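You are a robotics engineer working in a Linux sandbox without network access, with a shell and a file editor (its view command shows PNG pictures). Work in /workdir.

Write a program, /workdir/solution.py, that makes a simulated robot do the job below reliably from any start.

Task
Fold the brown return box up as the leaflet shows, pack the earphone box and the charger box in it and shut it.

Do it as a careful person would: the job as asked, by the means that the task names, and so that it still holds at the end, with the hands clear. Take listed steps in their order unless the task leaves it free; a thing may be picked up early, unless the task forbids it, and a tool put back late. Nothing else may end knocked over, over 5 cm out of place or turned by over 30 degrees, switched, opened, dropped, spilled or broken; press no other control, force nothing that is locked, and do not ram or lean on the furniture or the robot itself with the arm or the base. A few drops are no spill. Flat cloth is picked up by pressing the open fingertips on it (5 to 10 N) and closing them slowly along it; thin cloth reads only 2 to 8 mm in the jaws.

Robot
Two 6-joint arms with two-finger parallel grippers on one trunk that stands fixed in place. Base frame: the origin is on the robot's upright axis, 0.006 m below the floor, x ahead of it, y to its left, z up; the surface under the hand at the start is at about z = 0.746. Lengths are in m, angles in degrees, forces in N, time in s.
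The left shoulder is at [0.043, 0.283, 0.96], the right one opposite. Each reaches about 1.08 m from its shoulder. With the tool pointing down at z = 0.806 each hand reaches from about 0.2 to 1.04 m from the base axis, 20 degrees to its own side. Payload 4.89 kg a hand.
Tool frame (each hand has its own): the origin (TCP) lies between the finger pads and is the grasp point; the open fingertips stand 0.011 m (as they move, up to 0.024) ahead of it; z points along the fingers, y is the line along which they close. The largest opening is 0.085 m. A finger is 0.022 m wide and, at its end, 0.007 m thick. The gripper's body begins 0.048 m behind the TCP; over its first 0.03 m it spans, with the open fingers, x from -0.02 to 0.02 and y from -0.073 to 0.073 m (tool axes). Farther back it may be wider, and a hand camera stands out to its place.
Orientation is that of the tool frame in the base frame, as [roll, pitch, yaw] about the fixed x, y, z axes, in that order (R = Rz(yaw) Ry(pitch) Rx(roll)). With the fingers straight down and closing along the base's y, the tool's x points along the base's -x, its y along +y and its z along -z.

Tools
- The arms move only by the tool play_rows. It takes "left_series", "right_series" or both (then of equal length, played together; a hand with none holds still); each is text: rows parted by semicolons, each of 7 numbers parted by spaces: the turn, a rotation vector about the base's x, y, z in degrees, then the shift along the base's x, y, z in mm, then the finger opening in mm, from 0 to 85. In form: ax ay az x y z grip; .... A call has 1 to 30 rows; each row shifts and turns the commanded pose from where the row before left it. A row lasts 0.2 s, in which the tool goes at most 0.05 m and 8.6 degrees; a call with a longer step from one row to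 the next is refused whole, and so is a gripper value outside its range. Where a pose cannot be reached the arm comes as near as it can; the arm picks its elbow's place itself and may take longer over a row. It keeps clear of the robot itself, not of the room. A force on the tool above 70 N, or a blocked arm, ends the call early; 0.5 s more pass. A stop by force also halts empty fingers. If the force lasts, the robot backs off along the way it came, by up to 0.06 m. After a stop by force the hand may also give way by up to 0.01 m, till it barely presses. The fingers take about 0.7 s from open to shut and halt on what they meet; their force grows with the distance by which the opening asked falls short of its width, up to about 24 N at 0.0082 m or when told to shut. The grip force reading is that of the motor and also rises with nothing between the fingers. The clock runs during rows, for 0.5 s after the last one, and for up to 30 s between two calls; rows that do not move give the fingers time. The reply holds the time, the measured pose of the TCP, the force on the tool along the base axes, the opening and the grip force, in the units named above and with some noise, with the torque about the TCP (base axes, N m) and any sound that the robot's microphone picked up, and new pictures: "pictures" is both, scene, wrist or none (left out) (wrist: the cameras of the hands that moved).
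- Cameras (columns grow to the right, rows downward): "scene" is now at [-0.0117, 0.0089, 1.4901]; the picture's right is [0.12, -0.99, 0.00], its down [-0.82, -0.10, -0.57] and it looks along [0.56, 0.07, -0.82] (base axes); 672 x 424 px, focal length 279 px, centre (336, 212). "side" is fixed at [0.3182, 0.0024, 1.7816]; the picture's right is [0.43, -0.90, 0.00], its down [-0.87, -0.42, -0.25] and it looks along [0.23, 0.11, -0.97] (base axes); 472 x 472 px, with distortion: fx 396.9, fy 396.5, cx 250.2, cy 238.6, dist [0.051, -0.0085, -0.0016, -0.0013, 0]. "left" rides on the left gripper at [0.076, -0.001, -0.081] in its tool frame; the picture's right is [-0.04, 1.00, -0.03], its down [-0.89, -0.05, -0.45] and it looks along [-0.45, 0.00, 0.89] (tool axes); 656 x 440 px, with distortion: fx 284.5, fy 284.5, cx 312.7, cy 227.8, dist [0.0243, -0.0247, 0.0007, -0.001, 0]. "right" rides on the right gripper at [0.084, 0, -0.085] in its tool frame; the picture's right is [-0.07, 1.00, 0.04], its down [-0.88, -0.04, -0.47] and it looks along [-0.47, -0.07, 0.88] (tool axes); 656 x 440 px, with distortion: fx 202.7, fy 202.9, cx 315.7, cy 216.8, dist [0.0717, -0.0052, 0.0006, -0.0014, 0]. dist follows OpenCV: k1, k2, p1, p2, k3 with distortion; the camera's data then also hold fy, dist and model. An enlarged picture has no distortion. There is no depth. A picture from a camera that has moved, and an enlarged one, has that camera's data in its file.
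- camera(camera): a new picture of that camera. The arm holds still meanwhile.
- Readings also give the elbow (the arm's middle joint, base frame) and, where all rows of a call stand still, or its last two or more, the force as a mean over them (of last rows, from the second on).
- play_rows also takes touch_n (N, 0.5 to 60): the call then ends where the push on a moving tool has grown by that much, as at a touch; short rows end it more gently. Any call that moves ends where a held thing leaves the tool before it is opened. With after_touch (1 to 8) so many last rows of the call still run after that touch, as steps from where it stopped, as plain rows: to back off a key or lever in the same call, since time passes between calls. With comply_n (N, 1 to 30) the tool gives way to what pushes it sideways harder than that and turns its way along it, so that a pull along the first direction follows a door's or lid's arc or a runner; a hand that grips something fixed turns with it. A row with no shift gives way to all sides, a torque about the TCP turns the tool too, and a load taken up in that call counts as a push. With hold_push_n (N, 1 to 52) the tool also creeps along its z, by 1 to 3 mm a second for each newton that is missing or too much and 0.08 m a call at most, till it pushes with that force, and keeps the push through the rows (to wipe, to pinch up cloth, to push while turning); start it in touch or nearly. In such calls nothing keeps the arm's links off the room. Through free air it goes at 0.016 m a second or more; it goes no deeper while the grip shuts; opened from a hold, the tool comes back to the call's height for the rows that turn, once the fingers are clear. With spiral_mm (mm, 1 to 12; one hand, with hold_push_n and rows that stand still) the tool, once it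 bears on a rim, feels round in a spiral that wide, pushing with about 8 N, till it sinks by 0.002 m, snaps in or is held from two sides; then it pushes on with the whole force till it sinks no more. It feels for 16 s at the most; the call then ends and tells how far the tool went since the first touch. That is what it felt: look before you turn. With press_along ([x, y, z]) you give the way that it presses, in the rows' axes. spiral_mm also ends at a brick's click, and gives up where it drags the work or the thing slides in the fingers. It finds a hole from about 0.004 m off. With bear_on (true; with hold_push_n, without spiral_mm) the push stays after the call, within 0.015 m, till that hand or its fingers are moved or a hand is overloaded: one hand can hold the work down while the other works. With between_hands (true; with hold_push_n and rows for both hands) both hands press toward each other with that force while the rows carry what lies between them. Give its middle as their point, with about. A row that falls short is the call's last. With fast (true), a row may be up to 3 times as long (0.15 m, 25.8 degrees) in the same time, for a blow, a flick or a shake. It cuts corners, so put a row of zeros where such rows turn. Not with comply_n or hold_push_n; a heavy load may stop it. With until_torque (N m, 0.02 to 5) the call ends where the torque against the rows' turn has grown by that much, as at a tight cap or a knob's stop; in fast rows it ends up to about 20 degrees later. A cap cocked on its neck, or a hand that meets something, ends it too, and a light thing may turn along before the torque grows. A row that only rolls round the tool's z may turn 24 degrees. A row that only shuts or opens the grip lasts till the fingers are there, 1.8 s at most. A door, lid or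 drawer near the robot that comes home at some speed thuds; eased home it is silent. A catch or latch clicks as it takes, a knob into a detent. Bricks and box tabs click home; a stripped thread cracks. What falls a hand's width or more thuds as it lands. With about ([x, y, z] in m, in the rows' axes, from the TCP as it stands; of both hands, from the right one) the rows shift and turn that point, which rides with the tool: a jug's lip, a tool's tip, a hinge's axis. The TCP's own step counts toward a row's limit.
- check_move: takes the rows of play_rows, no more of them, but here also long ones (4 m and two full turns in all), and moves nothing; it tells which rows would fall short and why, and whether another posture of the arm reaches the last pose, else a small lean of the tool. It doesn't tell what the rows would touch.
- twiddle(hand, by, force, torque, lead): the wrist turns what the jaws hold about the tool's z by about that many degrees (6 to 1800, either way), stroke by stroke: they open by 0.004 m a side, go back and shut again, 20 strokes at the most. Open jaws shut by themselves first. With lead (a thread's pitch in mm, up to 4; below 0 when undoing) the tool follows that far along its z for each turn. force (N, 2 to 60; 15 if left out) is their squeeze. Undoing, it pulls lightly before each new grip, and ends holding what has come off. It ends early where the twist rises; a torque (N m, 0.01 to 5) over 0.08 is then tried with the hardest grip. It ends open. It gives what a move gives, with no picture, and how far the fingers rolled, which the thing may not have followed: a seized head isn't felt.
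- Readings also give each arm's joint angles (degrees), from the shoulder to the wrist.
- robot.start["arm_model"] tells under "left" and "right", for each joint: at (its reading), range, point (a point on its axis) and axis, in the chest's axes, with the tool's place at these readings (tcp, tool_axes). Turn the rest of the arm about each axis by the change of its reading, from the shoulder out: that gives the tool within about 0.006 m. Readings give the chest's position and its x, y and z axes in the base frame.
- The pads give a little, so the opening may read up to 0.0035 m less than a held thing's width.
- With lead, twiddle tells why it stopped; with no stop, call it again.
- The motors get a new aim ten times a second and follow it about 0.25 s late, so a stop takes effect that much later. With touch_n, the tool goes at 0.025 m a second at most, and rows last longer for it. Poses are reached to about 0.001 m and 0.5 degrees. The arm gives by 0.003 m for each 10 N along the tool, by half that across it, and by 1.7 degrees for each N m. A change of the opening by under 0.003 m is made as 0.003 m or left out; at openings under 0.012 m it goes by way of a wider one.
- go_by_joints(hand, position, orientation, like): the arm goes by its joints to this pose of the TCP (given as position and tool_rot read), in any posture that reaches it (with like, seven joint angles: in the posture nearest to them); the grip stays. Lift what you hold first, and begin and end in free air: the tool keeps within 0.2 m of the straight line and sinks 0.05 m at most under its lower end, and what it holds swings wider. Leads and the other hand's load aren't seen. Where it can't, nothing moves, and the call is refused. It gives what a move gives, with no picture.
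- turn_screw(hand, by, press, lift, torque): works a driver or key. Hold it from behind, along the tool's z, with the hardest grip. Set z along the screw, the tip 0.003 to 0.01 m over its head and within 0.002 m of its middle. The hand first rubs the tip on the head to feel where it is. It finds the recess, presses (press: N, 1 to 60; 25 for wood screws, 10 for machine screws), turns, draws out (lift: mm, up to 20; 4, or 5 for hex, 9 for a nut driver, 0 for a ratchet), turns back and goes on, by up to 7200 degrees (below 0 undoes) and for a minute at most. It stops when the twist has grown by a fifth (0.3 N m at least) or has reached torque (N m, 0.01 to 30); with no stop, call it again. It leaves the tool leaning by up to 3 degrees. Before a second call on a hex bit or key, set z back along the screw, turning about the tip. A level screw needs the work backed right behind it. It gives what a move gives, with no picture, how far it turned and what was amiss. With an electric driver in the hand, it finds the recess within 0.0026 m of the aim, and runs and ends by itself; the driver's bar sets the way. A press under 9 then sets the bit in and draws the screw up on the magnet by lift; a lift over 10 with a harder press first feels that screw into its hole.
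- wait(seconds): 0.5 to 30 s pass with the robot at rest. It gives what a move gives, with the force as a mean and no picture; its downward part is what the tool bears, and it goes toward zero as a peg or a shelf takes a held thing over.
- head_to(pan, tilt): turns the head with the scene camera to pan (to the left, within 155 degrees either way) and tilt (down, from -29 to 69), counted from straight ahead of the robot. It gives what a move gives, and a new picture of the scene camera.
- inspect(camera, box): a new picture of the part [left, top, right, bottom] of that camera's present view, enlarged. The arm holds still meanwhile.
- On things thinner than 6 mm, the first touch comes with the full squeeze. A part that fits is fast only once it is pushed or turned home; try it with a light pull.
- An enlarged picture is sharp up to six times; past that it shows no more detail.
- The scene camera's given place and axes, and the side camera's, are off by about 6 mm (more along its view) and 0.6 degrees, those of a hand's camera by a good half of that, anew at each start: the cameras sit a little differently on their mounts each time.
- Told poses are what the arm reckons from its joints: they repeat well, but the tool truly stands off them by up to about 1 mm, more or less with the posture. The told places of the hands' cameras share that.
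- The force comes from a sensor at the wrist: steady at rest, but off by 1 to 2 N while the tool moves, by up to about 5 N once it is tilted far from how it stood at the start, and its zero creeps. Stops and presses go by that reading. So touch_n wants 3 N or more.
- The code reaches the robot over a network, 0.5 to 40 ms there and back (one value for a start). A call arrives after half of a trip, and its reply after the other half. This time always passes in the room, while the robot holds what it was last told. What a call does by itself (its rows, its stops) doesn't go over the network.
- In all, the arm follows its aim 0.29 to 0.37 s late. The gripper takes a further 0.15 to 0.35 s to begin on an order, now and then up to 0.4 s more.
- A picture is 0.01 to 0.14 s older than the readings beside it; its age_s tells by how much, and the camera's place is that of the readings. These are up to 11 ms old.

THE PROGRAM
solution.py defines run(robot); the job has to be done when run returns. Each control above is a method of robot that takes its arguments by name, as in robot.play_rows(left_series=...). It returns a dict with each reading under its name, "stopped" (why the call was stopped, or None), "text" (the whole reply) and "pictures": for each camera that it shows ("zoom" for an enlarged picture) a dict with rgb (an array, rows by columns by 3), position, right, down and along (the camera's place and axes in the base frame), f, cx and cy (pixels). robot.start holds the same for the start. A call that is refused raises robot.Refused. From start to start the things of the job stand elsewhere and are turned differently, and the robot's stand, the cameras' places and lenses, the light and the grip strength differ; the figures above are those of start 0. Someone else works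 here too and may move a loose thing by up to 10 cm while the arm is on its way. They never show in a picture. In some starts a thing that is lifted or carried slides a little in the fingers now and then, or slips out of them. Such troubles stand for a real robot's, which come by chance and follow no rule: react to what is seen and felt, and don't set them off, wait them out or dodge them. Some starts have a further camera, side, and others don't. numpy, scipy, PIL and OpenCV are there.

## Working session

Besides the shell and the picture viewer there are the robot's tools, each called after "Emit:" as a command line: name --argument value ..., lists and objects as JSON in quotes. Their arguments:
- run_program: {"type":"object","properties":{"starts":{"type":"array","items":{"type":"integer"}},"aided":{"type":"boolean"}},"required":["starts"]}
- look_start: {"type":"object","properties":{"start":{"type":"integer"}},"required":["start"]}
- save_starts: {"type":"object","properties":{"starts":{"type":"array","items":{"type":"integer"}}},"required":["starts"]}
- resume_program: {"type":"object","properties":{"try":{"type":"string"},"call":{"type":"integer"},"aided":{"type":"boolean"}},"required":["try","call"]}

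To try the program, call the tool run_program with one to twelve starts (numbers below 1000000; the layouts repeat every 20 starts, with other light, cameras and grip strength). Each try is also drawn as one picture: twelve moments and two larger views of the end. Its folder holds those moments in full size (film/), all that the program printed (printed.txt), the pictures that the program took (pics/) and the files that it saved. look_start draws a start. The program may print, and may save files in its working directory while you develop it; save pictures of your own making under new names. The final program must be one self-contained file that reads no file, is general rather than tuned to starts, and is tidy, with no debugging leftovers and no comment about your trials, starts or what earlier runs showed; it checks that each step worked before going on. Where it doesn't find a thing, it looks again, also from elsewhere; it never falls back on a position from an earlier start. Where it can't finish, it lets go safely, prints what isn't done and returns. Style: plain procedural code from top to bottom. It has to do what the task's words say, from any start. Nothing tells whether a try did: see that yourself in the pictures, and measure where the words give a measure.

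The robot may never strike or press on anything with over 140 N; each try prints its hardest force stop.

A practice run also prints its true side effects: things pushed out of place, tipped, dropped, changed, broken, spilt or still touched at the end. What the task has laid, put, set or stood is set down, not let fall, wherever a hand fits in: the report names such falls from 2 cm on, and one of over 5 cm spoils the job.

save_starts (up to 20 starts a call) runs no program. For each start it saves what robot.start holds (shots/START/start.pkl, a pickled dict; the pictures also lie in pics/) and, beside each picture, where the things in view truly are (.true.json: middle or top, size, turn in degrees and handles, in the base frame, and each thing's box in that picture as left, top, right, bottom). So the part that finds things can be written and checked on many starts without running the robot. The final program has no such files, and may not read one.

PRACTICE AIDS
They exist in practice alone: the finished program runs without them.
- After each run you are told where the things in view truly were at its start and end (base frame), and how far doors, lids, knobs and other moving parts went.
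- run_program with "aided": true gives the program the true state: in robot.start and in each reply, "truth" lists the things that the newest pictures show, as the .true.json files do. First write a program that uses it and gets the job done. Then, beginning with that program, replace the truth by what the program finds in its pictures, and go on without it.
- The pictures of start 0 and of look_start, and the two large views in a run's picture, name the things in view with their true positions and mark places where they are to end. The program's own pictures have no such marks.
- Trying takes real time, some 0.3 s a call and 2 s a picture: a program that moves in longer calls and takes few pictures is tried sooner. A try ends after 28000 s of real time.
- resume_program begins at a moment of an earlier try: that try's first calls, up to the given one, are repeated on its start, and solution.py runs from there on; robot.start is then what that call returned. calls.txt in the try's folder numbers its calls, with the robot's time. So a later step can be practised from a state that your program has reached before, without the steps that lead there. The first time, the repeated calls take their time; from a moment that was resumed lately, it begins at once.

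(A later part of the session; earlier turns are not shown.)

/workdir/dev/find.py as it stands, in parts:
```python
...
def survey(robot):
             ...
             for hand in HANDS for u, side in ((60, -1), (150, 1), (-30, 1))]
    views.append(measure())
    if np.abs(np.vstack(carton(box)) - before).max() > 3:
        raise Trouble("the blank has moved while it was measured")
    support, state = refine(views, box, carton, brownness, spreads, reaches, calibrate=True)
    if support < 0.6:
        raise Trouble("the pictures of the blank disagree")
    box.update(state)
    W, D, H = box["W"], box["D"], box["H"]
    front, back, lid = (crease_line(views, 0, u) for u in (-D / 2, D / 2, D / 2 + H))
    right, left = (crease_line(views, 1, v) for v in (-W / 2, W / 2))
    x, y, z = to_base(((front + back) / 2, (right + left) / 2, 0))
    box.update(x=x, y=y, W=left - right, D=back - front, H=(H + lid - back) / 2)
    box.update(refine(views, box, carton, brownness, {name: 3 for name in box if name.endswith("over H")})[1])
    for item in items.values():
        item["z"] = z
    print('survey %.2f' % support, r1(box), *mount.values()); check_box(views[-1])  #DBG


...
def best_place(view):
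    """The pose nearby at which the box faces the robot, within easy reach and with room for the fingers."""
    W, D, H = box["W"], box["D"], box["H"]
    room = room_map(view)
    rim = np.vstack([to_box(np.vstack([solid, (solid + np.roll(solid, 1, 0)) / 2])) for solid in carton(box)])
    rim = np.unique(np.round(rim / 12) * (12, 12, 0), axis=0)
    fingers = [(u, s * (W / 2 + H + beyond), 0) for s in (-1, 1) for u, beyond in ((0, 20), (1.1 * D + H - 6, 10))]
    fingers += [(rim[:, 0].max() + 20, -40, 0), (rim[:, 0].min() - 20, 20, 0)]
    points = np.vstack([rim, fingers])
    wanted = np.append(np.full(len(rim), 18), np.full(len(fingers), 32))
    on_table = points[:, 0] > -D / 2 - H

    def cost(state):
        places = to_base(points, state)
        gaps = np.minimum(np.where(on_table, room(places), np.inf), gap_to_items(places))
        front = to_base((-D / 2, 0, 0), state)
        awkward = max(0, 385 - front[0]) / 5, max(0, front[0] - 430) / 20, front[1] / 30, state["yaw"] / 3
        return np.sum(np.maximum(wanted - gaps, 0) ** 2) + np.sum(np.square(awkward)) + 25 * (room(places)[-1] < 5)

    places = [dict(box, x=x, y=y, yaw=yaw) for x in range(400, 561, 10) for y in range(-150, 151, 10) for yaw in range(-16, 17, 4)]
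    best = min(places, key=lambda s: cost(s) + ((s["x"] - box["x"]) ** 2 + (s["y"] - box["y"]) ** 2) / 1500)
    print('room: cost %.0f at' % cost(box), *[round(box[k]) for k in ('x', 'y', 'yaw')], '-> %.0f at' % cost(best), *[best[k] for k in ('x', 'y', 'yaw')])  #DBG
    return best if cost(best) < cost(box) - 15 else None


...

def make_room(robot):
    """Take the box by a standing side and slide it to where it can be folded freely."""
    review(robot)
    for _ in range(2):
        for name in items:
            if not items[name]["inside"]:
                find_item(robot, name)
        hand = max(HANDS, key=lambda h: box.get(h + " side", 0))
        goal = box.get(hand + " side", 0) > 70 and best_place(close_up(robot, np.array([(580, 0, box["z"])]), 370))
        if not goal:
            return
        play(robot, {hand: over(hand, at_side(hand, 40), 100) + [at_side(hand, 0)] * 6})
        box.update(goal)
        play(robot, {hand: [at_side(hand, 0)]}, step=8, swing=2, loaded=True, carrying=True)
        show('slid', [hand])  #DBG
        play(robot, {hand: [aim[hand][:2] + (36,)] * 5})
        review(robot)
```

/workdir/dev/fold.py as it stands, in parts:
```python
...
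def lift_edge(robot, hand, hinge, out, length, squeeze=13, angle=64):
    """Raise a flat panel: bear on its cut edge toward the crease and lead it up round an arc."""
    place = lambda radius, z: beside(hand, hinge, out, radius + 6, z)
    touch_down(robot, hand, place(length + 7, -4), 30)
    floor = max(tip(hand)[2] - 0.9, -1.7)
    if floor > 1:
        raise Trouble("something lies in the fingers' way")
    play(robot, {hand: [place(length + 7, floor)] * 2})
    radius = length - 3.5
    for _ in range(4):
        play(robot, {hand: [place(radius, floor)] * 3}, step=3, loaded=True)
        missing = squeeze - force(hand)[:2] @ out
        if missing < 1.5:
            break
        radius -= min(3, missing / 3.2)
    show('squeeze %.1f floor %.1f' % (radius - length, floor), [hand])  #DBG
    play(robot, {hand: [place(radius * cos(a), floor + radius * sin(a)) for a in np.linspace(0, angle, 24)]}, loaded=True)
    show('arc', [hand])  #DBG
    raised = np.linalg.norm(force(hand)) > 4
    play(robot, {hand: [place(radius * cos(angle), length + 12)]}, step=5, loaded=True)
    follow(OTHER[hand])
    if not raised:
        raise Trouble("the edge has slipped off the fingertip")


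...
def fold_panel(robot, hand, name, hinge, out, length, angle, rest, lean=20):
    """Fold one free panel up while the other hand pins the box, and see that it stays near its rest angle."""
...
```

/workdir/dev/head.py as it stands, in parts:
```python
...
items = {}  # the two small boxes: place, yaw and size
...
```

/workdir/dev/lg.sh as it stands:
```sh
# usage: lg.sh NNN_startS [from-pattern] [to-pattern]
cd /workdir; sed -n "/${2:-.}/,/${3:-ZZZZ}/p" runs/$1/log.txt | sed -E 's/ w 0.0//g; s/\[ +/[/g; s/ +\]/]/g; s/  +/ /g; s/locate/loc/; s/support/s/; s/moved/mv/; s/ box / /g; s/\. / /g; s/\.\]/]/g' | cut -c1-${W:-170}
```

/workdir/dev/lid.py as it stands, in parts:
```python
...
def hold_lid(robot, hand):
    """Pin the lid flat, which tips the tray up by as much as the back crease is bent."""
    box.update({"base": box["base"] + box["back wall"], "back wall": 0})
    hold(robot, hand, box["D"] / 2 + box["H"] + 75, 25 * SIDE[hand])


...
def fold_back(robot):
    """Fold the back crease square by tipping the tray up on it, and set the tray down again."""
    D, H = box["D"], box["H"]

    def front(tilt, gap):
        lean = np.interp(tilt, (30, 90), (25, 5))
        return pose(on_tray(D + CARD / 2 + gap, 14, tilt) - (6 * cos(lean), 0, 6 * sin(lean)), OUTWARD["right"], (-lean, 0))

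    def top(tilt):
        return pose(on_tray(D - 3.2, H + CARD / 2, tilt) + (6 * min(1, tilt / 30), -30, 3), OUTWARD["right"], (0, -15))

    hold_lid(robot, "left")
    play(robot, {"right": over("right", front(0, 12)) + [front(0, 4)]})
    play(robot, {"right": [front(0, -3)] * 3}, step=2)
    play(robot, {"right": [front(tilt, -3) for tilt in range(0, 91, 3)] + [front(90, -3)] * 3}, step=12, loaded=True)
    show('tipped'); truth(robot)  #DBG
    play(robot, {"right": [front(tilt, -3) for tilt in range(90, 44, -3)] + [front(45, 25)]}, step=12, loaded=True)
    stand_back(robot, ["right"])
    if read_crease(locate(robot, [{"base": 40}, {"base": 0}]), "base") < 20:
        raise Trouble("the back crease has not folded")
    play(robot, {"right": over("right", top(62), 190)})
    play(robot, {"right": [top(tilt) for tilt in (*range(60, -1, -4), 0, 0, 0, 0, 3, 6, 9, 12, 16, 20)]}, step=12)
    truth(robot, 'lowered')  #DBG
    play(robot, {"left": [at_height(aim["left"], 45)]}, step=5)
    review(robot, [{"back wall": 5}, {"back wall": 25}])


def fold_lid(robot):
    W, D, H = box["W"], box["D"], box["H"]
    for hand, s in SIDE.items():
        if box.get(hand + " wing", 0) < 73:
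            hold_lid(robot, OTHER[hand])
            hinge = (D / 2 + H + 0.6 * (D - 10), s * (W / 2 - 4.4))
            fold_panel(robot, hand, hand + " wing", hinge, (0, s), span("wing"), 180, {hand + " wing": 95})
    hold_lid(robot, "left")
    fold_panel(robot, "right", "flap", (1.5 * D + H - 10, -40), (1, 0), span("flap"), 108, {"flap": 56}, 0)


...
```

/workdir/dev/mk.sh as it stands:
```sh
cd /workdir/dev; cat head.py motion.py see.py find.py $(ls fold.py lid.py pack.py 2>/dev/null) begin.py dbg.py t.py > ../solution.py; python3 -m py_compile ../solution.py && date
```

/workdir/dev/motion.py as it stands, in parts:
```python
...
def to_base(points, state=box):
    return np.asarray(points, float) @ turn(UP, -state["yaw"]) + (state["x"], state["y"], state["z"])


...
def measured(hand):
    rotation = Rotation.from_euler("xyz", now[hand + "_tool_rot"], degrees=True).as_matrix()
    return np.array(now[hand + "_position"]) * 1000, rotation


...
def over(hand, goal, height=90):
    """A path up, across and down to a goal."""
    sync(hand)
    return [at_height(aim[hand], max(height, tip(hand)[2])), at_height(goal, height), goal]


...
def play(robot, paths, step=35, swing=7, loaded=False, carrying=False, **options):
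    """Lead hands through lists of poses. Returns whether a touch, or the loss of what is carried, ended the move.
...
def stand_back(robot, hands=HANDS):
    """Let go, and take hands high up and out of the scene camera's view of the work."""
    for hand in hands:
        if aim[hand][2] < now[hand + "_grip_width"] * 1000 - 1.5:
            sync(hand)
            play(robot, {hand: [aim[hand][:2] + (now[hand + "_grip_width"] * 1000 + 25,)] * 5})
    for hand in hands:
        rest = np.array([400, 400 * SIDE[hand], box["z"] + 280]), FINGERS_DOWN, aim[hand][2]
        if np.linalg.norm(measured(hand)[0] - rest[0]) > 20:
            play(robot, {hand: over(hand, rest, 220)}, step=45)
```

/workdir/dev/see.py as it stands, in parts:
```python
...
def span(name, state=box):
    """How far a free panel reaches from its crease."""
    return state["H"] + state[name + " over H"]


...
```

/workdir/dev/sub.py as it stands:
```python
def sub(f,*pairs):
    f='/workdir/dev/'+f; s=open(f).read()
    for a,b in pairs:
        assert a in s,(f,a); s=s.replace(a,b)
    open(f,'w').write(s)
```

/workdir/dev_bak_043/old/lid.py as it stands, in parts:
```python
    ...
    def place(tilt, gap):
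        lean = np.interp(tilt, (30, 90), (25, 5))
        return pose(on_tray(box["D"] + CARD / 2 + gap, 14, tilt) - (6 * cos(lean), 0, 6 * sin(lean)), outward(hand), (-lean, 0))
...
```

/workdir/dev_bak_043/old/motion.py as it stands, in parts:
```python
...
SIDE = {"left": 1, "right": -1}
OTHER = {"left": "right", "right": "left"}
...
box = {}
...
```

```bash
cd /workdir && python3 - <<'E'
import sys; sys.path.insert(0,'dev')
from sub import sub
sub('motion.py',
('''            play(robot, {hand: over(hand, rest, 220)}, step=45)''',
'''            height = np.interp(measured(hand)[0][0], (740, 860), (220, 90))  # a stretched arm cannot rise far
            play(robot, {hand: [over(hand, rest, height)[0], rest]}, step=45)'''))
sub('fold.py',
('''    play(robot, {hand: [place(length + 7, floor)] * 2})
''','''    play(robot, {hand: [place(length + 7, floor + 2.6)] * 2 + [place(length + 1, floor + 2.6)] * 2 + [place(length + 1, floor)] * 2})
'''))
sub('find.py',
('''        awkward = max(0, 385 - front[0]) / 5, max(0, front[0] - 430) / 20, front[1] / 30, state["yaw"] / 3''',
'''        too_far = max(0, state["x"] + 1.5 * D + 2 * H - 815) / (4 if box.get("front wall", 0) > 75 else 20)
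        awkward = max(0, 385 - front[0]) / 5, too_far, front[1] / 30, state["yaw"] / 3'''),
('''[(rim[:, 0].max() + 20, -40, 0), (rim''','''[(rim[:, 0].max() + 20, v, 0) for v in (-40, 40)] + [(rim'''))
sub('lid.py',
('''    hold_lid(robot, "left")
    play(robot, {"right": over("right", front(0, 12))''','''    make_room(robot)
    hold_lid(robot, "left")
    play(robot, {"right": over("right", front(0, 12))'''),
('''    hold_lid(robot, "left")
    fold_panel(robot, "right", "flap", (1.5 * D + H - 10, -40), (1, 0), span("flap"), 108, {"flap": 56}, 0)''',
'''    hand = "left" if to_base((1.5 * D + H, 0, 0))[1] > 0 else "right"
    hold_lid(robot, OTHER[hand])
    fold_panel(robot, hand, "flap", (1.5 * D + H - 10, 40 * SIDE[hand]), (1, 0), span("flap"), 108, {"flap": 62}, 0)'''),
('''    W, D, H = box["W"], box["D"], box["H"]
    for hand, s in SIDE.items():
        if box.get(hand + " wing", 0) < 73:''','''    W, D, H = box["W"], box["D"], box["H"]
    make_room(robot)
    for hand, s in SIDE.items():
        if box.get(hand + " wing", 0) < 80:'''),
('{hand + " wing": 95}','{hand + " wing": 102}'))
E
sh dev/mk.sh; for s in 11 24 27 32 35; do echo == $s; W=200 sh dev/lg.sh 044_start$s "SAVED step1" "SAVED step2" | grep -E "shape|END" | sed -E 's/np.float64//; s/\.[0-9]{5,}//' | tr '\n' ' '; echo;  W=200 sh dev/lg.sh 044_start$s "T pinned" "^down" | grep -E "^ T" | tr '\n' ' '; echo; done; W=200 sh dev/lg.sh 044_start32 "released" "SAVED step4" | grep -A1 -E "released|rolled|lock" | grep -v "^--" | sed -E 's/loc 25 [0-9./ ]+//; s/T( [a-zA-Z]+)? \[[^]]*\]/T\1/; s/\| r .*//; s/\| est.*//'
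```

```text
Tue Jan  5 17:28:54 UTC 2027
== 11
 shape {'left back ear': (87)} [0 -618 -754 -375]  shape {'left front ear': (83)} [0 -588 -720 -342]  shape {'right back ear': (85.0)} [0 -571 -722 -349]  shape {'right front ear': (83)} [0 -546 -676 -326]  T END [0.4 0.4 0.1] -0 0 lbe=87 lfe=85 ls=90 rbe=88 rfe=85 rs=90 
 T pinned [0.8 0.9 0.1] 0 0   T [0.8 0.9 1.1] 0 1 l=54 rbe=90  T ready [-2.1 -0.5 0.1] -2 0 bw=90 l=63  T took [-3.1 -0.6 0.1] -3 0   T stop [-2.9 -1.6 0.1] -3 0 l=61 lbe=90 lf=69  T [-2.1 -0.5 0.1] -3 0 bw=89 l=65 lf=103  T [-1.9 -1.5 0.1] -3 0 l=76 lf=100  T [-1.9 -1.5 0.1] -3 0 l=82 lf=95  T on lid [-1.9 -1.5 0.1] -3 0 bw=87 
== 24
 shape {'left back ear': (87)} [0 -475 -557 -251]  shape {'left front ear': (82)} [0 -444 -529 -227]  shape {'right back ear': (87)} [0 -657 -789 -374]  shape {'right front ear': (82)} [0 -622 -742 -326]  T END [0.1 0.2 -0.1] -0 0 lbe=87 lfe=85 ls=90 rbe=87 rfe=85 rs=90 
 T pinned [1.4 1 -0.1] 0 0 fw=89  T [1.4 1 0.9] 0 1 l=54 rbe=90  T ready [-3.6 0.1 -0.1] -1 0 bw=90 l=63  T took [-3.6 0.1 -0.1] -1 0   T stop [-3.6 1.1 -0.1] -1 0 lbe=90 lf=68  T [-0.6 1 -0.1] -1 0 l=67 lf=102  T [0.4 1 -0.1] -1 0 l=78 lf=98  T [0.4 0 -0.1] -2 0 l=83 lf=94  T on lid [-1.6 1 -0.1] -1 0 bw=87 
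== 27
 shape {'left back ear': (85)} [0 -636 -794 -378]  shape {'left front ear': (83)} [0 -624 -740 -339]  shape {'right back ear': (84)} [0 -621 -760 -349]  shape {'right front ear': (83)} [0 -639 -795 -358]  T END [1.1 -0.6 0.4] 0 0 lbe=88 lfe=85 ls=90 rbe=87 rfe=85 rs=90 
 T pinned [1.1 -0 0.4] 0 0 fw=89  T [1.1 -0 0.4] 0 0 l=54 rbe=90  T ready [-5.9 0 0.4] -1 0 bw=90 l=62  T took [-5.9 -1 0.4] -1 0   T stop [-4.9 -1 0.4] -2 0 lbe=90 lf=68  T [-0.9 -0 0.4] -2 0 l=66 lf=100  T [-0.9 -1 0.4] -2 0 l=78 lf=98  T [-0.9 -1 0.4] -2 0 l=83 lf=94  T on lid [-4.9 0 0.4] -1 0 bw=87 
== 32
 shape {'left back ear': (87)} [0 -549 -668 -335]  shape {'left front ear': (84)} [0 -565 -703 -336]  shape {'right back ear': (85.0)} [0 -590 -715 -340]  shape {'right front ear': (84)} [0 -582 -709 -337]  T END [0.2 -0.4 -0.4] 0 0 lbe=89 lfe=85 ls=90 rbe=88 rfe=85 rs=90 
 T pinned [0.6 -1 -0.4] 0 0 fw=90  T [0.6 -1 1.6] 1 1 l=52 rbe=90  T ready [-5.4 -2 -0.4] -1 0 bw=90 l=62  T took [-5.4 -2 -0.4] -1 0 lf=68  T stop [-5.4 -2 -0.4] -1 0 lbe=90 lf=70  T [-3.4 -1 -0.4] -2 0 bw=86 l=70 lf=100  T [-2.4 -1 -0.4] -2 0 l=79 lf=96  T [-2.4 -1 -0.4] -2 0 l=81  T on lid [-2.4 -1 -0.4] -2 0 lf=94 
== 35
 shape {'left back ear': (87)} [0 -777 -931 -474]  shape {'left front ear': (83)} [0 -745 -937 -460]  shape {'right back ear': (85.0)} [0 -485 -604 -300]  shape {'right front ear': (83)} [0 -471 -564 -272]  T END [0.9 -0.5 0.4] -0 0 lbe=87 lfe=84 ls=90 rbe=87 rfe=84 rs=90 
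 T pinned [0.6 -0.1 0.4] -0 0 fw=90  T [0.6 -0.1 0.4] -0 0 l=55 rbe=90  T ready [-4.3 -1.3 0.4] -1 0 bw=90 l=64 lf=62  T took [-4.3 -1.3 0.4] -1 0 lf=67  T stop [-4.3 -1.3 0.4] -1 0 lbe=90 lf=68  T [-1.3 -1.2 0.4] -2 0 bw=89 l=69 lf=105  T [-0.3 -1.1 0.4] -2 0 l=78 lf=99  T [-0.3 -1.1 0.4] -2 0 l=82 lf=94  T on lid [-4.4 -0.4 0.4] -1 0 bw=87 
 T released 0 0 fw=51 iw=30 lfe=87 rfe=87 wt=44
 mv [0.6 -0.1] -0.1 => T 0 0 
rolled t=455 | l [-64.6 29.8 14.2] err [3.2 -0.3 0.2] F [8.7 -1.4 0.5] w 20.5 
 T 0 0 iw=80 wt=85
rolled t=511 | l [-65.8 30.2 14.2] err [2.2 0.2 0.2] F [4.2 0.7 1.4] w 17.1 
 T -0 0 iw=92 wt=77
 lock 28 14 mv [0.7 -0.5] 0.1 => T -0 0 wt=94 
 T END -0 0 rbe=88 rfe=90 rs=90 wt=94
```

Emit:
run_program --starts '[40,42,46,45,48,56,58,49]'

```text
start 40: the program ran to its end; ended at 957 s after 385 calls; force stops 0; side effects: none; picture: runs/045_start40/film.png
truly, at the start (base frame, m): brown return box middle [0.496, 0.003, 0.747], turned -57.0 degrees; earphone box middle [0.547, 0.316, 0.755], turned -47.0 degrees; brown return box inside top [0.498, 0.004, 0.749], turned -57.0 degrees; charger box middle [0.524, -0.229, 0.755], turned -95.0 degrees; brown return box left lid wing middle [0.618, 0.197, 0.747], turned to 0.0 degrees (shut 90.0, open 0.0); brown return box left back ear middle [0.523, 0.149, 0.747], turned to 0.0 degrees (shut 90.0, open 0.0); brown return box lid middle [0.668, 0.115, 0.747], turned to 0.0 degrees (shut 90.0, open 0.0); brown return box lid flap middle [0.747, 0.166, 0.747], turned to 0.0 degrees (shut 90.0, open 0.0); green plug middle [0.618, 0.499, 0.751], turned -82.0 degrees; brown return box back wall middle [0.584, 0.06, 0.747], turned to -0.0 degrees (shut 90.0, open 0.0); brown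 return box left side middle [0.438, 0.093, 0.747], turned to -0.0 degrees (shut 90.0, open 0.0); brown return box right side middle [0.555, -0.087, 0.747], turned to -0.0 degrees (shut 90.0, open 0.0); brown return box right lid wing middle [0.723, 0.036, 0.747], turned to 0.0 degrees (shut 90.0, open 0.0); brown return box right back ear middle [0.64, -0.031, 0.747], turned to 0.0 degrees (shut 90.0, open 0.0); brown return box right front ear middle [0.472, -0.141, 0.747], turned to -0.0 degrees (shut 90.0, open 0.0); green lead middle [0.496, 0.563, 0.748]
truly, at the end (base frame, m): brown return box middle [0.472, 0.009, 0.747], turned -90.0 degrees; earphone box middle [0.474, 0.044, 0.758], turned -89.0 degrees; brown return box inside top [0.473, 0.009, 0.749], turned -90.0 degrees; charger box middle [0.476, -0.02, 0.758], turned -89.0 degrees; green lead middle [0.496, 0.563, 0.748]; green plug middle [0.618, 0.499, 0.751], turned -82.0 degrees; brown return box left side middle [0.471, 0.087, 0.777], turned to 89.7 degrees (shut 90.0, open 0.0); brown return box left lid wing middle [0.475, 0.081, 0.783], turned to 95.5 degrees (shut 90.0, open 0.0); green plug middle [0.627, 0.605, 0.751], turned -91.0 degrees; brown return box right side middle [0.472, -0.07, 0.777], turned to 89.8 degrees (shut 90.0, open 0.0); brown return box left front ear middle [0.399, 0.06, 0.777], turned to 89.5 degrees (shut 90.0, open 0.0); brown return box right lid wing middle [0.475, -0.06, 0.784], turned to 102.2 degrees (shut 90.0, open 0.0); brown return box right front ear middle [0.399, -0.043, 0.776], turned to 89.6 degrees (shut 90.0, open 0.0); brown return box left back ear middle [0.544, 0.058, 0.776], turned to 89.5 degrees (shut 90.0, open 0.0); brown return box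 wall top middle [0.399, 0.009, 0.805], turned to 94.0 degrees (shut 90.0, open 0.0)
truly, parts that move: brown return box left lid wing turns from 90 (shut) to 0 (open) degrees: 0 at the start, 0 to 172 on the way, 95.5 at the end; brown return box left back ear turns from 90 (shut) to 0 (open) degrees: 0 at the start, -76.8 to 162.8 on the way, 89.5 at the end; brown return box lid turns from 90 (shut) to 0 (open) degrees: 0 at the start, -1 to 92 on the way, 92 at the end; brown return box lid flap turns from 90 (shut) to 0 (open) degrees: 0 at the start, 0 to 112.8 on the way, 87.8 at the end; brown return box back wall turns from 90 (shut) to 0 (open) degrees: -0 at the start, -0.1 to 90.4 on the way, 87.9 at the end; brown return box left side turns from 90 (shut) to 0 (open) degrees: -0 at the start, -0 to 160.5 on the way, 89.7 at the end; brown return box right side turns from 90 (shut) to 0 (open) degrees: -0 at the start, -0 to 160.3 on the way, 89.8 at the end; brown return box right lid wing turns from 90 (shut) to 0 (open) degrees: 0 at the start, 0 to 172 on the way, 102.2 at the end

start 42: the program ran to its end; ended at 995 s after 404 calls; force stops 0; side effects: none; picture: runs/045_start42/film.png
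truly, at the start (base frame, m): brown return box middle [0.54, 0.098, 0.746], turned -101.0 degrees; earphone box middle [0.625, 0.422, 0.754], turned 65.0 degrees; brown return box inside top [0.542, 0.097, 0.748], turned -101.0 degrees; charger box middle [0.619, -0.115, 0.754], turned 178.0 degrees; brown return box right back ear middle [0.616, -0.038, 0.746], turned to 0.0 degrees (shut 90.0, open 0.0); brown return box right lid wing middle [0.716, -0.045, 0.746], turned to 0.0 degrees (shut 90.0, open 0.0); brown return box right side middle [0.518, -0.02, 0.746], turned to -0.0 degrees (shut 90.0, open 0.0); brown return box back wall middle [0.639, 0.079, 0.746], turned to -0.0 degrees (shut 90.0, open 0.0); brown return box lid middle [0.732, 0.062, 0.746], turned to -0.0 degrees (shut 90.0, open 0.0); brown return box left front ear middle [0.463, 0.233, 0.746], turned to -0.0 degrees (shut 90.0, open 0.0); brown return box left side middle [0.562, 0.215, 0.746], turned to -0.0 degrees (shut 90.0, open 0.0); brown return box lid flap middle [0.821, 0.045, 0.746], turned to 0.0 degrees (shut 90.0, open 0.0); brown return box right front ear middle [0.42, -0.002, 0.746], turned to -0.0 degrees (shut 90.0, open 0.0); brown return box left back ear middle [0.659, 0.197, 0.746], turned to 0.0 degrees (shut 90.0, open 0.0); brown return box left lid wing middle [0.755, 0.168, 0.746], turned to 0.0 degrees (shut 90.0, open 0.0); brown return box front wall middle [0.442, 0.116, 0.746], turned to -0.0 degrees (shut 90.0, open 0.0)
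truly, at the end (base frame, m): brown return box middle [0.484, 0.048, 0.746], turned -94.0 degrees; earphone box middle [0.489, 0.09, 0.757], turned 87.0 degrees; brown return box inside top [0.486, 0.048, 0.748], turned -94.0 degrees; charger box middle [0.484, 0.022, 0.757], turned -93.0 degrees; brown return box left side middle [0.491, 0.14, 0.774], turned to 90.0 degrees (shut 90.0, open 0.0); brown return box left lid wing middle [0.494, 0.134, 0.781], turned to 95.6 degrees (shut 90.0, open 0.0); brown return box left front ear middle [0.419, 0.114, 0.774], turned to 89.6 degrees (shut 90.0, open 0.0); green lead middle [0.487, 0.676, 0.747]; brown return box wall top middle [0.414, 0.053, 0.801], turned to 93.9 degrees (shut 90.0, open 0.0); brown return box left back ear middle [0.558, 0.106, 0.774], turned to 89.5 degrees (shut 90.0, open 0.0); brown return box lid flap middle [0.423, 0.053, 0.779], turned to 87.8 degrees (shut 90.0, open 0.0); brown return box lid middle [0.491, 0.048, 0.801], turned to 91.9 degrees (shut 90.0, open 0.0); green plug middle [0.611, 0.649, 0.75], turned -89.0 degrees; brown return box front wall middle [0.411, 0.054, 0.774], turned to 89.5 degrees (shut 90.0, open 0.0); brown return box inner wall middle [0.418, 0.053, 0.774], turned to 85.4 degrees (shut 90.0, open 0.0); teal t-shirt middle [0.746, -0.492, 0.785], its own corners (two of the hem, then the upper outer ends) [[0.734, -0.458, 0.751], [0.72, -0.482, 0.751], [0.765, -0.565, 0.75], [0.678, -0.395, 0.75]], the middle of its top edge [0.774, -0.437, 0.753], 19% lying open
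truly, parts that move: brown return box right back ear turns from 90 (shut) to 0 (open) degrees: 0 at the start, -75.9 to 162.3 on the way, 89.5 at the end; brown return box right lid wing turns from 90 (shut) to 0 (open) degrees: 0 at the start, 0 to 172 on the way, 102.3 at the end; brown return box right side turns from 90 (shut) to 0 (open) degrees: -0 at the start, -0 to 160.2 on the way, 90 at the end; brown return box back wall turns from 90 (shut) to 0 (open) degrees: -0 at the start, -0.1 to 90.4 on the way, 87.7 at the end; brown return box lid turns from 90 (shut) to 0 (open) degrees: -0 at the start, -0.6 to 91.9 on the way, 91.9 at the end; brown return box left front ear turns from 90 (shut) to 0 (open) degrees: -0 at the start, -76.3 to 155.9 on the way, 89.6 at the end; brown return box left side turns from 90 (shut) to 0 (open) degrees: -0 at the start, -0 to 160.2 on the way, 90 at the end; brown return box lid flap turns from 90 (shut) to 0 (open) degrees: 0 at the start, 0 to 111 on the way, 87.8 at the end

start 46: the program ran to its end; ended at 924 s after 362 calls; force stops 0; side effects: none; picture: runs/045_start46/film.png
truly, at the start (base frame, m): brown return box middle [0.487, 0.116, 0.737], turned -68.0 degrees; earphone box middle [0.498, 0.411, 0.745], turned 150.0 degrees; brown return box inside top [0.489, 0.116, 0.739], turned -68.0 degrees; charger box middle [0.513, -0.137, 0.745], turned 127.0 degrees; brown return box right side middle [0.529, 0.012, 0.737], turned to -0.0 degrees (shut 90.0, open 0.0); brown return box right front ear middle [0.437, -0.026, 0.737], turned to -0.0 degrees (shut 90.0, open 0.0); brown return box right back ear middle [0.622, 0.05, 0.737], turned to 0.0 degrees (shut 90.0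, open 0.0); green plug middle [0.562, 0.616, 0.741], turned -116.0 degrees; brown return box front wall middle [0.391, 0.077, 0.737], turned to -0.0 degrees (shut 90.0, open 0.0); brown return box wall top middle [0.361, 0.065, 0.737], turned to -0.0 degrees (shut 90.0, open 0.0); brown return box back wall middle [0.583, 0.154, 0.737], turned to -0.0 degrees (shut 90.0, open 0.0); brown return box right lid wing middle [0.715, 0.099, 0.737], turned to 0.0 degrees (shut 90.0, open 0.0); brown return box inner wall middle [0.332, 0.053, 0.737], turned to -0.0 degrees (shut 90.0, open 0.0); brown return box left lid wing middle [0.639, 0.286, 0.737], turned to 0.0 degrees (shut 90.0, open 0.0); brown return box left back ear middle [0.538, 0.257, 0.737], turned to 0.0 degrees (shut 90.0, open 0.0); green lead middle [0.447, 0.731, 0.738]
truly, at the end (base frame, m): brown return box middle [0.476, 0.076, 0.737], turned -91.0 degrees; earphone box middle [0.48, 0.11, 0.748], turned 89.0 degrees; brown return box inside top [0.478, 0.076, 0.739], turned -91.0 degrees; charger box middle [0.482, 0.045, 0.748], turned 89.0 degrees; brown return box left side middle [0.478, 0.159, 0.766], turned to 89.7 degrees (shut 90.0, open 0.0); brown return box left lid wing middle [0.482, 0.152, 0.773], turned to 95.7 degrees (shut 90.0, open 0.0); brown return box left front ear middle [0.406, 0.133, 0.766], turned to 89.6 degrees (shut 90.0, open 0.0); green plug middle [0.562, 0.616, 0.741], turned -116.0 degrees; brown return box wall top middle [0.405, 0.078, 0.794], turned to 93.8 degrees (shut 90.0, open 0.0); brown return box left back ear middle [0.549, 0.128, 0.766], turned to 89.5 degrees (shut 90.0, open 0.0); brown return box lid middle [0.484, 0.076, 0.795], turned to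 91.8 degrees (shut 90.0, open 0.0); brown return box lid flap middle [0.413, 0.077, 0.771], turned to 87.9 degrees (shut 90.0, open 0.0); brown return box front wall middle [0.402, 0.078, 0.766], turned to 89.5 degrees (shut 90.0, open 0.0); brown return box inner wall middle [0.409, 0.077, 0.766], turned to 85.5 degrees (shut 90.0, open 0.0); teal t-shirt middle [0.722, -0.477, 0.776], its own corners (two of the hem, then the upper outer ends) [[0.71, -0.443, 0.742], [0.696, -0.467, 0.742], [0.741, -0.55, 0.741], [0.654, -0.379, 0.741]], the middle of its top edge [0.75, -0.422, 0.743], 19% lying open; returns basket middle [0.717, -0.471, 0.759], turned -89.0 degrees
truly, parts that move: brown return box right side turns from 90 (shut) to 0 (open) degrees: -0 at the start, -0 to 160.4 on the way, 89.9 at the end; brown return box right front ear turns from 90 (shut) to 0 (open) degrees: -0 at the start, -76.7 to 156.8 on the way, 89.6 at the end; brown return box right back ear turns from 90 (shut) to 0 (open) degrees: 0 at the start, -76.3 to 162.1 on the way, 89.5 at the end; brown return box front wall turns from 90 (shut) to 0 (open) degrees: -0 at the start, -0.1 to 90.5 on the way, 89.5 at the end; brown return box wall top turns from 90 (shut) to 0 (open) degrees: -0 at the start, -0.3 to 94 on the way, 93.8 at the end; brown return box back wall turns from 90 (shut) to 0 (open) degrees: -0 at the start, -0.3 to 90.4 on the way, 87.8 at the end; brown return box right lid wing turns from 90 (shut) to 0 (open) degrees: 0 at the start, 0 to 172 on the way, 102.3 at the end; brown return box inner wall turns from 90 (shut) to 0 (open) degrees: -0 at the start, -0 to 109.7 on the way, 85.5 at the end

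start 45: the program ran to its end; ended at 879 s after 348 calls; force stops 0; side effects: none; picture: runs/045_start45/film.png
truly, at the start (base frame, m): brown return box middle [0.469, -0.073, 0.742], turned -87.0 degrees; earphone box middle [0.548, 0.208, 0.75], turned -99.0 degrees; brown return box inside top [0.471, -0.073, 0.744], turned -87.0 degrees; charger box middle [0.449, -0.266, 0.749], turned -137.0 degrees; leaflet middle [0.909, 0.228, 0.873], turned -88.0 degrees; brown return box right side middle [0.475, -0.188, 0.742], turned to -0.0 degrees (shut 90.0, open 0.0); brown return box right back ear middle [0.573, -0.183, 0.742], turned to 0.0 degrees (shut 90.0, open 0.0); brown return box right front ear middle [0.375, -0.193, 0.742], turned to -0.0 degrees (shut 90.0, open 0.0); brown return box right lid wing middle [0.67, -0.167, 0.742], turned to 0.0 degrees (shut 90.0, open 0.0); brown return box back wall middle [0.568, -0.068, 0.742], turned to -0.0 degrees (shut 90.0, open 0.0); brown return box left lid wing middle [0.66, 0.041, 0.742], turned to 0.0 degrees (shut 90.0, open 0.0); brown return box front wall middle [0.37, -0.078, 0.742], turned to -0.0 degrees (shut 90.0, open 0.0); brown return box left back ear middle [0.562, 0.047, 0.742], turned to 0.0 degrees (shut 90.0, open 0.0); brown return box wall top middle [0.341, -0.079, 0.742], turned to -0.0 degrees (shut 90.0, open 0.0); brown return box lid middle [0.662, -0.063, 0.742], turned to 0.0 degrees (shut 90.0, open 0.0); brown return box inner wall middle [0.312, -0.081, 0.742], turned to -0.0 degrees (shut 90.0, open 0.0)
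truly, at the end (base frame, m): brown return box middle [0.476, -0.041, 0.742], turned -94.0 degrees; earphone box middle [0.48, 0.0, 0.753], turned -93.0 degrees; brown return box inside top [0.478, -0.041, 0.744], turned -94.0 degrees; charger box middle [0.479, -0.068, 0.752], turned -93.0 degrees; green lead middle [0.406, 0.547, 0.745]; green plug middle [0.495, 0.556, 0.746], turned -120.0 degrees; green plug middle [0.545, 0.564, 0.747], turned -67.0 degrees; black lead middle [0.406, 0.633, 0.744]; brown return box right side middle [0.47, -0.13, 0.768], turned to 90.0 degrees (shut 90.0, open 0.0); brown return box right lid wing middle [0.475, -0.121, 0.775], turned to 102.4 degrees (shut 90.0, open 0.0); black plug middle [0.541, 0.622, 0.745], turned -99.0 degrees; brown return box right front ear middle [0.403, -0.095, 0.768], turned to 89.6 degrees (shut 90.0, open 0.0); teal t-shirt middle [0.634, -0.639, 0.781], its own corners (two of the hem, then the upper outer ends) [[0.623, -0.604, 0.747], [0.609, -0.628, 0.747], [0.65, -0.713, 0.746], [0.57, -0.538, 0.746]], the middle of its top edge [0.665, -0.586, 0.748], 19% lying open; brown return box right back ear middle [0.542, -0.106, 0.768], turned to 89.5 degrees (shut 90.0, open 0.0); black plug middle [0.502, 0.701, 0.746], turned -49.0 degrees; returns basket middle [0.63, -0.633, 0.764], turned -92.0 degrees
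truly, parts that move: brown return box right side turns from 90 (shut) to 0 (open) degrees: -0 at the start, -0 to 160.3 on the way, 90 at the end; brown return box right back ear turns from 90 (shut) to 0 (open) degrees: 0 at the start, -77.1 to 161 on the way, 89.5 at the end; brown return box right front ear turns from 90 (shut) to 0 (open) degrees: -0 at the start, -76.7 to 157.4 on the way, 89.6 at the end; brown return box right lid wing turns from 90 (shut) to 0 (open) degrees: 0 at the start, 0 to 172 on the way, 102.4 at the end; brown return box back wall turns from 90 (shut) to 0 (open) degrees: -0 at the start, -0.1 to 90.5 on the way, 87.6 at the end; brown return box left lid wing turns from 90 (shut) to 0 (open) degrees: 0 at the start, 0 to 172 on the way, 95.8 at the end; brown return box front wall turns from 90 (shut) to 0 (open) degrees: -0 at the start, -0.1 to 90.5 on the way, 89.5 at the end; brown return box left back ear turns from 90 (shut) to 0 (open) degrees: 0 at the start, -75.9 to 162 on the way, 89.5 at the end

start 48: the program ran to its end; ended at 901 s after 354 calls; force stops 0; side effects: none; picture: runs/045_start48/film.png
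truly, at the start (base frame, m): brown return box middle [0.469, 0.06, 0.737], turned -125.0 degrees; earphone box middle [0.514, 0.327, 0.745], turned -156.0 degrees; brown return box inside top [0.471, 0.059, 0.739], turned -125.0 degrees; charger box middle [0.463, -0.217, 0.744], turned 28.0 degrees; brown return box right lid wing middle [0.585, -0.149, 0.737], turned to 0.0 degrees (shut 90.0, open 0.0); brown return box lid flap middle [0.724, -0.115, 0.737], turned to 0.0 degrees (shut 90.0, open 0.0); brown return box lid middle [0.643, -0.059, 0.737], turned to 0.0 degrees (shut 90.0, open 0.0); leaflet middle [0.892, 0.317, 0.868], turned -82.0 degrees; brown return box right back ear middle [0.489, -0.096, 0.737], turned to 0.0 degrees (shut 90.0, open 0.0); brown return box back wall middle [0.558, -0.001, 0.737], turned to -0.0 degrees (shut 90.0, open 0.0); brown return box left lid wing middle [0.706, 0.026, 0.737], turned to 0.0 degrees (shut 90.0, open 0.0); brown return box left side middle [0.536, 0.157, 0.737], turned to -0.0 degrees (shut 90.0, open 0.0); brown return box left back ear middle [0.622, 0.098, 0.737], turned to 0.0 degrees (shut 90.0, open 0.0); brown return box left front ear middle [0.449, 0.217, 0.737], turned to -0.0 degrees (shut 90.0, open 0.0); brown return box right side middle [0.402, -0.037, 0.737], turned to -0.0 degrees (shut 90.0, open 0.0); green plug middle [0.608, 0.579, 0.741], turned -82.0 degrees
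truly, at the end (base frame, m): brown return box middle [0.445, 0.021, 0.737], turned -93.0 degrees; earphone box middle [0.448, 0.06, 0.748], turned 87.0 degrees; brown return box inside top [0.447, 0.021, 0.739], turned -93.0 degrees; charger box middle [0.449, -0.01, 0.747], turned 87.0 degrees; teal t-shirt middle [0.574, -0.553, 0.776], its own corners (two of the hem, then the upper outer ends) [[0.566, -0.517, 0.741], [0.55, -0.539, 0.741], [0.584, -0.627, 0.741], [0.519, -0.446, 0.741]], the middle of its top edge [0.609, -0.502, 0.743], 19% lying open; returns basket middle [0.57, -0.546, 0.758], turned -97.0 degrees; green lead middle [0.471, 0.616, 0.738]; brown return box left side middle [0.45, 0.109, 0.766], turned to 89.8 degrees (shut 90.0, open 0.0); green plug middle [0.608, 0.579, 0.741], turned -82.0 degrees; brown return box left lid wing middle [0.453, 0.102, 0.772], turned to 95.7 degrees (shut 90.0, open 0.0); brown return box left front ear middle [0.373, 0.084, 0.766], turned to 89.6 degrees (shut 90.0, open 0.0); green plug middle [0.588, 0.649, 0.741], turned -101.0 degrees; brown return box right side middle [0.44, -0.068, 0.766], turned to 89.5 degrees (shut 90.0, open 0.0); brown return box right lid wing middle [0.444, -0.058, 0.773], turned to 102.5 degrees (shut 90.0, open 0.0); brown return box left back ear middle [0.524, 0.075, 0.766], turned to 89.5 degrees (shut 90.0, open 0.0); brown return box wall top middle [0.369, 0.025, 0.795], turned to 92.6 degrees (shut 90.0, open 0.0)
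truly, parts that move: brown return box right lid wing turns from 90 (shut) to 0 (open) degrees: 0 at the start, 0 to 172 on the way, 102.5 at the end; brown return box lid flap turns from 90 (shut) to 0 (open) degrees: 0 at the start, 0 to 109.4 on the way, 87.1 at the end; brown return box lid turns from 90 (shut) to 0 (open) degrees: 0 at the start, -1.5 to 92.7 on the way, 92.7 at the end; brown return box right back ear turns from 90 (shut) to 0 (open) degrees: 0 at the start, -76.5 to 162.1 on the way, 89.5 at the end; brown return box back wall turns from 90 (shut) to 0 (open) degrees: -0 at the start, -0.2 to 90.4 on the way, 87.9 at the end; brown return box left lid wing turns from 90 (shut) to 0 (open) degrees: 0 at the start, 0 to 172 on the way, 95.7 at the end; brown return box left side turns from 90 (shut) to 0 (open) degrees: -0 at the start, -0 to 160.6 on the way, 89.8 at the end; brown return box left back ear turns from 90 (shut) to 0 (open) degrees: 0 at the start, -77 to 161.2 on the way, 89.5 at the end

start 56: the program ran to its end; ended at 1106 s after 441 calls; force stops 0; side effects: none; picture: runs/045_start56/film.png
truly, at the start (base frame, m): brown return box middle [0.576, -0.028, 0.749], turned -115.0 degrees; earphone box middle [0.627, 0.32, 0.756], turned -129.0 degrees; brown return box inside top [0.577, -0.029, 0.75], turned -115.0 degrees; charger box middle [0.498, -0.251, 0.757], turned 2.0 degrees; brown return box right back ear middle [0.614, -0.182, 0.749], turned to 0.0 degrees (shut 90.0, open 0.0); brown return box right lid wing middle [0.711, -0.215, 0.749], turned to 0.0 degrees (shut 90.0, open 0.0); brown return box right side middle [0.523, -0.14, 0.749], turned to -0.0 degrees (shut 90.0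, open 0.0); brown return box back wall middle [0.668, -0.071, 0.749], turned to -0.0 degrees (shut 90.0, open 0.0); brown return box lid middle [0.756, -0.113, 0.749], turned to 0.0 degrees (shut 90.0, open 0.0); brown return box right front ear middle [0.43, -0.096, 0.749], turned to -0.0 degrees (shut 90.0, open 0.0); brown return box lid flap middle [0.839, -0.152, 0.749], turned to 0.0 degrees (shut 90.0, open 0.0); brown return box front wall middle [0.483, 0.016, 0.749], turned to -0.0 degrees (shut 90.0, open 0.0); brown return box left back ear middle [0.719, 0.041, 0.749], turned to 0.0 degrees (shut 90.0, open 0.0); brown return box left lid wing middle [0.807, -0.012, 0.749], turned to 0.0 degrees (shut 90.0, open 0.0); brown return box left front ear middle [0.535, 0.128, 0.749], turned to -0.0 degrees (shut 90.0, open 0.0); brown return box wall top middle [0.455, 0.029, 0.749], turned to -0.0 degrees (shut 90.0, open 0.0)
truly, at the end (base frame, m): brown return box middle [0.481, -0.008, 0.749], turned -94.0 degrees; earphone box middle [0.487, 0.04, 0.759], turned -93.0 degrees; brown return box inside top [0.483, -0.008, 0.75], turned -94.0 degrees; charger box middle [0.483, -0.028, 0.76], turned 86.0 degrees; green lead middle [0.565, 0.607, 0.75]; brown return box right side middle [0.474, -0.104, 0.776], turned to 90.1 degrees (shut 90.0, open 0.0); brown return box right lid wing middle [0.479, -0.095, 0.783], turned to 102.2 degrees (shut 90.0, open 0.0); brown return box left side middle [0.488, 0.087, 0.776], turned to 89.9 degrees (shut 90.0, open 0.0); brown return box left lid wing middle [0.491, 0.08, 0.782], turned to 95.7 degrees (shut 90.0, open 0.0); brown return box right front ear middle [0.405, -0.066, 0.776], turned to 89.6 degrees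 (shut 90.0, open 0.0); brown return box left front ear middle [0.415, 0.06, 0.776], turned to 89.6 degrees (shut 90.0, open 0.0); teal t-shirt middle [0.686, -0.61, 0.787], its own corners (two of the hem, then the upper outer ends) [[0.677, -0.575, 0.753], [0.661, -0.597, 0.753], [0.698, -0.684, 0.752], [0.628, -0.505, 0.752]], the middle of its top edge [0.719, -0.558, 0.754], 19% lying open; brown return box right back ear middle [0.547, -0.079, 0.776], turned to 89.5 degrees (shut 90.0, open 0.0); returns basket middle [0.682, -0.604, 0.769], turned -95.0 degrees; green plug middle [0.706, 0.578, 0.752], turned -85.0 degrees
truly, parts that move: brown return box right back ear turns from 90 (shut) to 0 (open) degrees: 0 at the start, -75.9 to 162.8 on the way, 89.5 at the end; brown return box right lid wing turns from 90 (shut) to 0 (open) degrees: 0 at the start, 0 to 172 on the way, 102.2 at the end; brown return box right side turns from 90 (shut) to 0 (open) degrees: -0 at the start, -0 to 160.2 on the way, 90.1 at the end; brown return box back wall turns from 90 (shut) to 0 (open) degrees: -0 at the start, -0.5 to 90.4 on the way, 87.8 at the end; brown return box lid turns from 90 (shut) to 0 (open) degrees: 0 at the start, -0.4 to 92.8 on the way, 92.8 at the end; brown return box right front ear turns from 90 (shut) to 0 (open) degrees: -0 at the start, -76.2 to 156.1 on the way, 89.6 at the end; brown return box lid flap turns from 90 (shut) to 0 (open) degrees: 0 at the start, 0 to 111.3 on the way, 87 at the end; brown return box front wall turns from 90 (shut) to 0 (open) degrees: -0 at the start, -0.1 to 90.5 on the way, 89.5 at the end

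start 58: the program ran to its end; ended at 924 s after 365 calls; force stops 0; side effects: none; picture: runs/045_start58/film.png
truly, at the start (base frame, m): brown return box middle [0.557, 0.036, 0.74], turned -58.0 degrees; earphone box middle [0.496, 0.302, 0.748], turned -109.0 degrees; brown return box inside top [0.559, 0.036, 0.742], turned -58.0 degrees; charger box middle [0.539, -0.194, 0.748], turned -35.0 degrees; brown return box right front ear middle [0.539, -0.108, 0.74], turned to -0.0 degrees (shut 90.0, open 0.0); brown return box right side middle [0.617, -0.058, 0.74], turned to -0.0 degrees (shut 90.0, open 0.0); brown return box wall top middle [0.457, -0.028, 0.74], turned to -0.0 degrees (shut 90.0, open 0.0); brown return box front wall middle [0.48, -0.013, 0.74], turned to -0.0 degrees (shut 90.0, open 0.0); brown return box inner wall middle [0.434, -0.043, 0.74], turned to 0.0 degrees (shut 90.0, open 0.0); brown return box left lid wing middle [0.655, 0.217, 0.74], turned to 0.0 degrees (shut 90.0, open 0.0); brown return box left back ear middle [0.574, 0.178, 0.74], turned to 0.0 degrees (shut 90.0, open 0.0); brown return box right back ear middle [0.693, -0.009, 0.74], turned to 0.0 degrees (shut 90.0, open 0.0); brown return box lid middle [0.706, 0.13, 0.74], turned to -0.0 degrees (shut 90.0, open 0.0); brown return box lid flap middle [0.775, 0.174, 0.74], turned to 0.0 degrees (shut 90.0, open 0.0); brown return box back wall middle [0.634, 0.084, 0.74], turned to -0.0 degrees (shut 90.0, open 0.0); brown return box left front ear middle [0.419, 0.079, 0.74], turned to -0.0 degrees (shut 90.0, open 0.0)
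truly, at the end (base frame, m): brown return box middle [0.522, 0.021, 0.74], turned -97.0 degrees; earphone box middle [0.53, 0.058, 0.751], turned -97.0 degrees; brown return box inside top [0.524, 0.02, 0.742], turned -97.0 degrees; charger box middle [0.522, -0.014, 0.751], turned -97.0 degrees; green lead middle [0.48, 0.583, 0.741]; brown return box left front ear middle [0.466, 0.086, 0.765], turned to 89.6 degrees (shut 90.0, open 0.0); brown return box left side middle [0.533, 0.107, 0.765], turned to 89.9 degrees (shut 90.0, open 0.0); brown return box left lid wing middle [0.537, 0.1, 0.77], turned to 95.9 degrees (shut 90.0, open 0.0); green plug middle [0.596, 0.642, 0.744], turned -84.0 degrees; teal t-shirt middle [0.696, -0.581, 0.779], its own corners (two of the hem, then the upper outer ends) [[0.685, -0.547, 0.744], [0.671, -0.57, 0.744], [0.712, -0.655, 0.744], [0.632, -0.48, 0.744]], the middle of its top edge [0.727, -0.528, 0.746], 19% lying open; returns basket middle [0.691, -0.575, 0.762], turned -92.0 degrees; brown return box right side middle [0.511, -0.066, 0.765], turned to 89.9 degrees (shut 90.0, open 0.0); brown return box right lid wing middle [0.517, -0.058, 0.771], turned to 102.2 degrees (shut 90.0, open 0.0); brown return box wall top middle [0.459, 0.029, 0.788], turned to 93.9 degrees (shut 90.0, open 0.0)
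truly, parts that move: brown return box right front ear turns from 90 (shut) to 0 (open) degrees: -0 at the start, -73.7 to 158.5 on the way, 89.6 at the end; brown return box right side turns from 90 (shut) to 0 (open) degrees: -0 at the start, -0 to 159.1 on the way, 89.9 at the end; brown return box wall top turns from 90 (shut) to 0 (open) degrees: -0 at the start, -0 to 97.2 on the way, 93.9 at the end; brown return box front wall turns from 90 (shut) to 0 (open) degrees: -0 at the start, -0.1 to 90.6 on the way, 89.4 at the end; brown return box inner wall turns from 90 (shut) to 0 (open) degrees: 0 at the start, 0 to 108.6 on the way, 85.2 at the end; brown return box left lid wing turns from 90 (shut) to 0 (open) degrees: 0 at the start, 0 to 172 on the way, 95.9 at the end; brown return box left back ear turns from 90 (shut) to 0 (open) degrees: 0 at the start, -75.3 to 158.9 on the way, 89.4 at the end; brown return box right back ear turns from 90 (shut) to 0 (open) degrees: 0 at the start, -73.3 to 161.9 on the way, 89.4 at the end

start 49: the program ran to its end; ended at 934 s after 371 calls; force stops 0; side effects: none; picture: runs/045_start49/film.png
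truly, at the start (base frame, m): brown return box middle [0.483, -0.076, 0.739], turned -116.0 degrees; earphone box middle [0.348, 0.297, 0.747], turned -93.0 degrees; brown return box inside top [0.485, -0.076, 0.74], turned -116.0 degrees; charger box middle [0.462, -0.283, 0.746], turned 43.0 degrees; leaflet middle [0.799, 0.22, 0.87], turned -71.0 degrees; brown return box left side middle [0.534, 0.03, 0.739], turned to -0.0 degrees (shut 90.0, open 0.0); brown return box left front ear middle [0.446, 0.072, 0.739], turned to -0.0 degrees (shut 90.0, open 0.0); brown return box left back ear middle [0.621, -0.012, 0.739], turned to 0.0 degrees (shut 90.0, open 0.0); brown return box right lid wing middle [0.611, -0.255, 0.739], turned to 0.0 degrees (shut 90.0, open 0.0); brown return box right back ear middle [0.52, -0.223, 0.739], turned to 0.0 degrees (shut 90.0, open 0.0); brown return box lid middle [0.654, -0.158, 0.739], turned to -0.0 degrees (shut 90.0, open 0.0); brown return box lid flap middle [0.733, -0.196, 0.739], turned to 0.0 degrees (shut 90.0, open 0.0); brown return box back wall middle [0.571, -0.118, 0.739], turned to -0.0 degrees (shut 90.0, open 0.0); brown return box left lid wing middle [0.703, -0.064, 0.739], turned to 0.0 degrees (shut 90.0, open 0.0); brown return box right side middle [0.433, -0.181, 0.739], turned to -0.0 degrees (shut 90.0, open 0.0); brown return box front wall middle [0.396, -0.033, 0.739], turned to -0.0 degrees (shut 90.0, open 0.0)
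truly, at the end (base frame, m): brown return box middle [0.437, -0.05, 0.739], turned -99.0 degrees; earphone box middle [0.446, -0.008, 0.75], turned -99.0 degrees; brown return box inside top [0.438, -0.051, 0.74], turned -99.0 degrees; charger box middle [0.436, -0.079, 0.749], turned 81.0 degrees; green plug middle [0.444, 0.504, 0.742], turned -123.0 degrees; green lead middle [0.358, 0.618, 0.74]; brown return box right side middle [0.422, -0.14, 0.765], turned to 89.9 degrees (shut 90.0, open 0.0); brown return box right lid wing middle [0.428, -0.132, 0.773], turned to 102.2 degrees (shut 90.0, open 0.0); teal t-shirt middle [0.61, -0.598, 0.777], its own corners (two of the hem, then the upper outer ends) [[0.597, -0.564, 0.743], [0.584, -0.588, 0.743], [0.63, -0.671, 0.742], [0.54, -0.501, 0.742]], the middle of its top edge [0.637, -0.543, 0.744], 19% lying open; green plug middle [0.505, 0.634, 0.742], turned -118.0 degrees; brown return box right back ear middle [0.494, -0.122, 0.765], turned to 89.5 degrees (shut 90.0, open 0.0); returns basket middle [0.605, -0.593, 0.758], turned -88.0 degrees; brown return box right front ear middle [0.361, -0.099, 0.765], turned to 89.6 degrees (shut 90.0, open 0.0); brown return box lid middle [0.444, -0.051, 0.792], turned to 92.0 degrees (shut 90.0, open 0.0); black plug middle [0.41, 0.725, 0.742], turned -142.0 degrees; black plug middle [0.488, 0.71, 0.742], turned -83.0 degrees
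truly, parts that move: brown return box left side turns from 90 (shut) to 0 (open) degrees: -0 at the start, -0 to 160 on the way, 89.8 at the end; brown return box left front ear turns from 90 (shut) to 0 (open) degrees: -0 at the start, -75.8 to 158 on the way, 89.6 at the end; brown return box left back ear turns from 90 (shut) to 0 (open) degrees: 0 at the start, -75.7 to 162.2 on the way, 89.5 at the end; brown return box right lid wing turns from 90 (shut) to 0 (open) degrees: 0 at the start, 0 to 172 on the way, 102.2 at the end; brown return box right back ear turns from 90 (shut) to 0 (open) degrees: 0 at the start, -77 to 161.7 on the way, 89.5 at the end; brown return box lid turns from 90 (shut) to 0 (open) degrees: -0 at the start, -0.2 to 92 on the way, 92 at the end; brown return box lid flap turns from 90 (shut) to 0 (open) degrees: 0 at the start, 0 to 110.8 on the way, 87.7 at the end; brown return box back wall turns from 90 (shut) to 0 (open) degrees: -0 at the start, -0.1 to 90.5 on the way, 87.6 at the end
```

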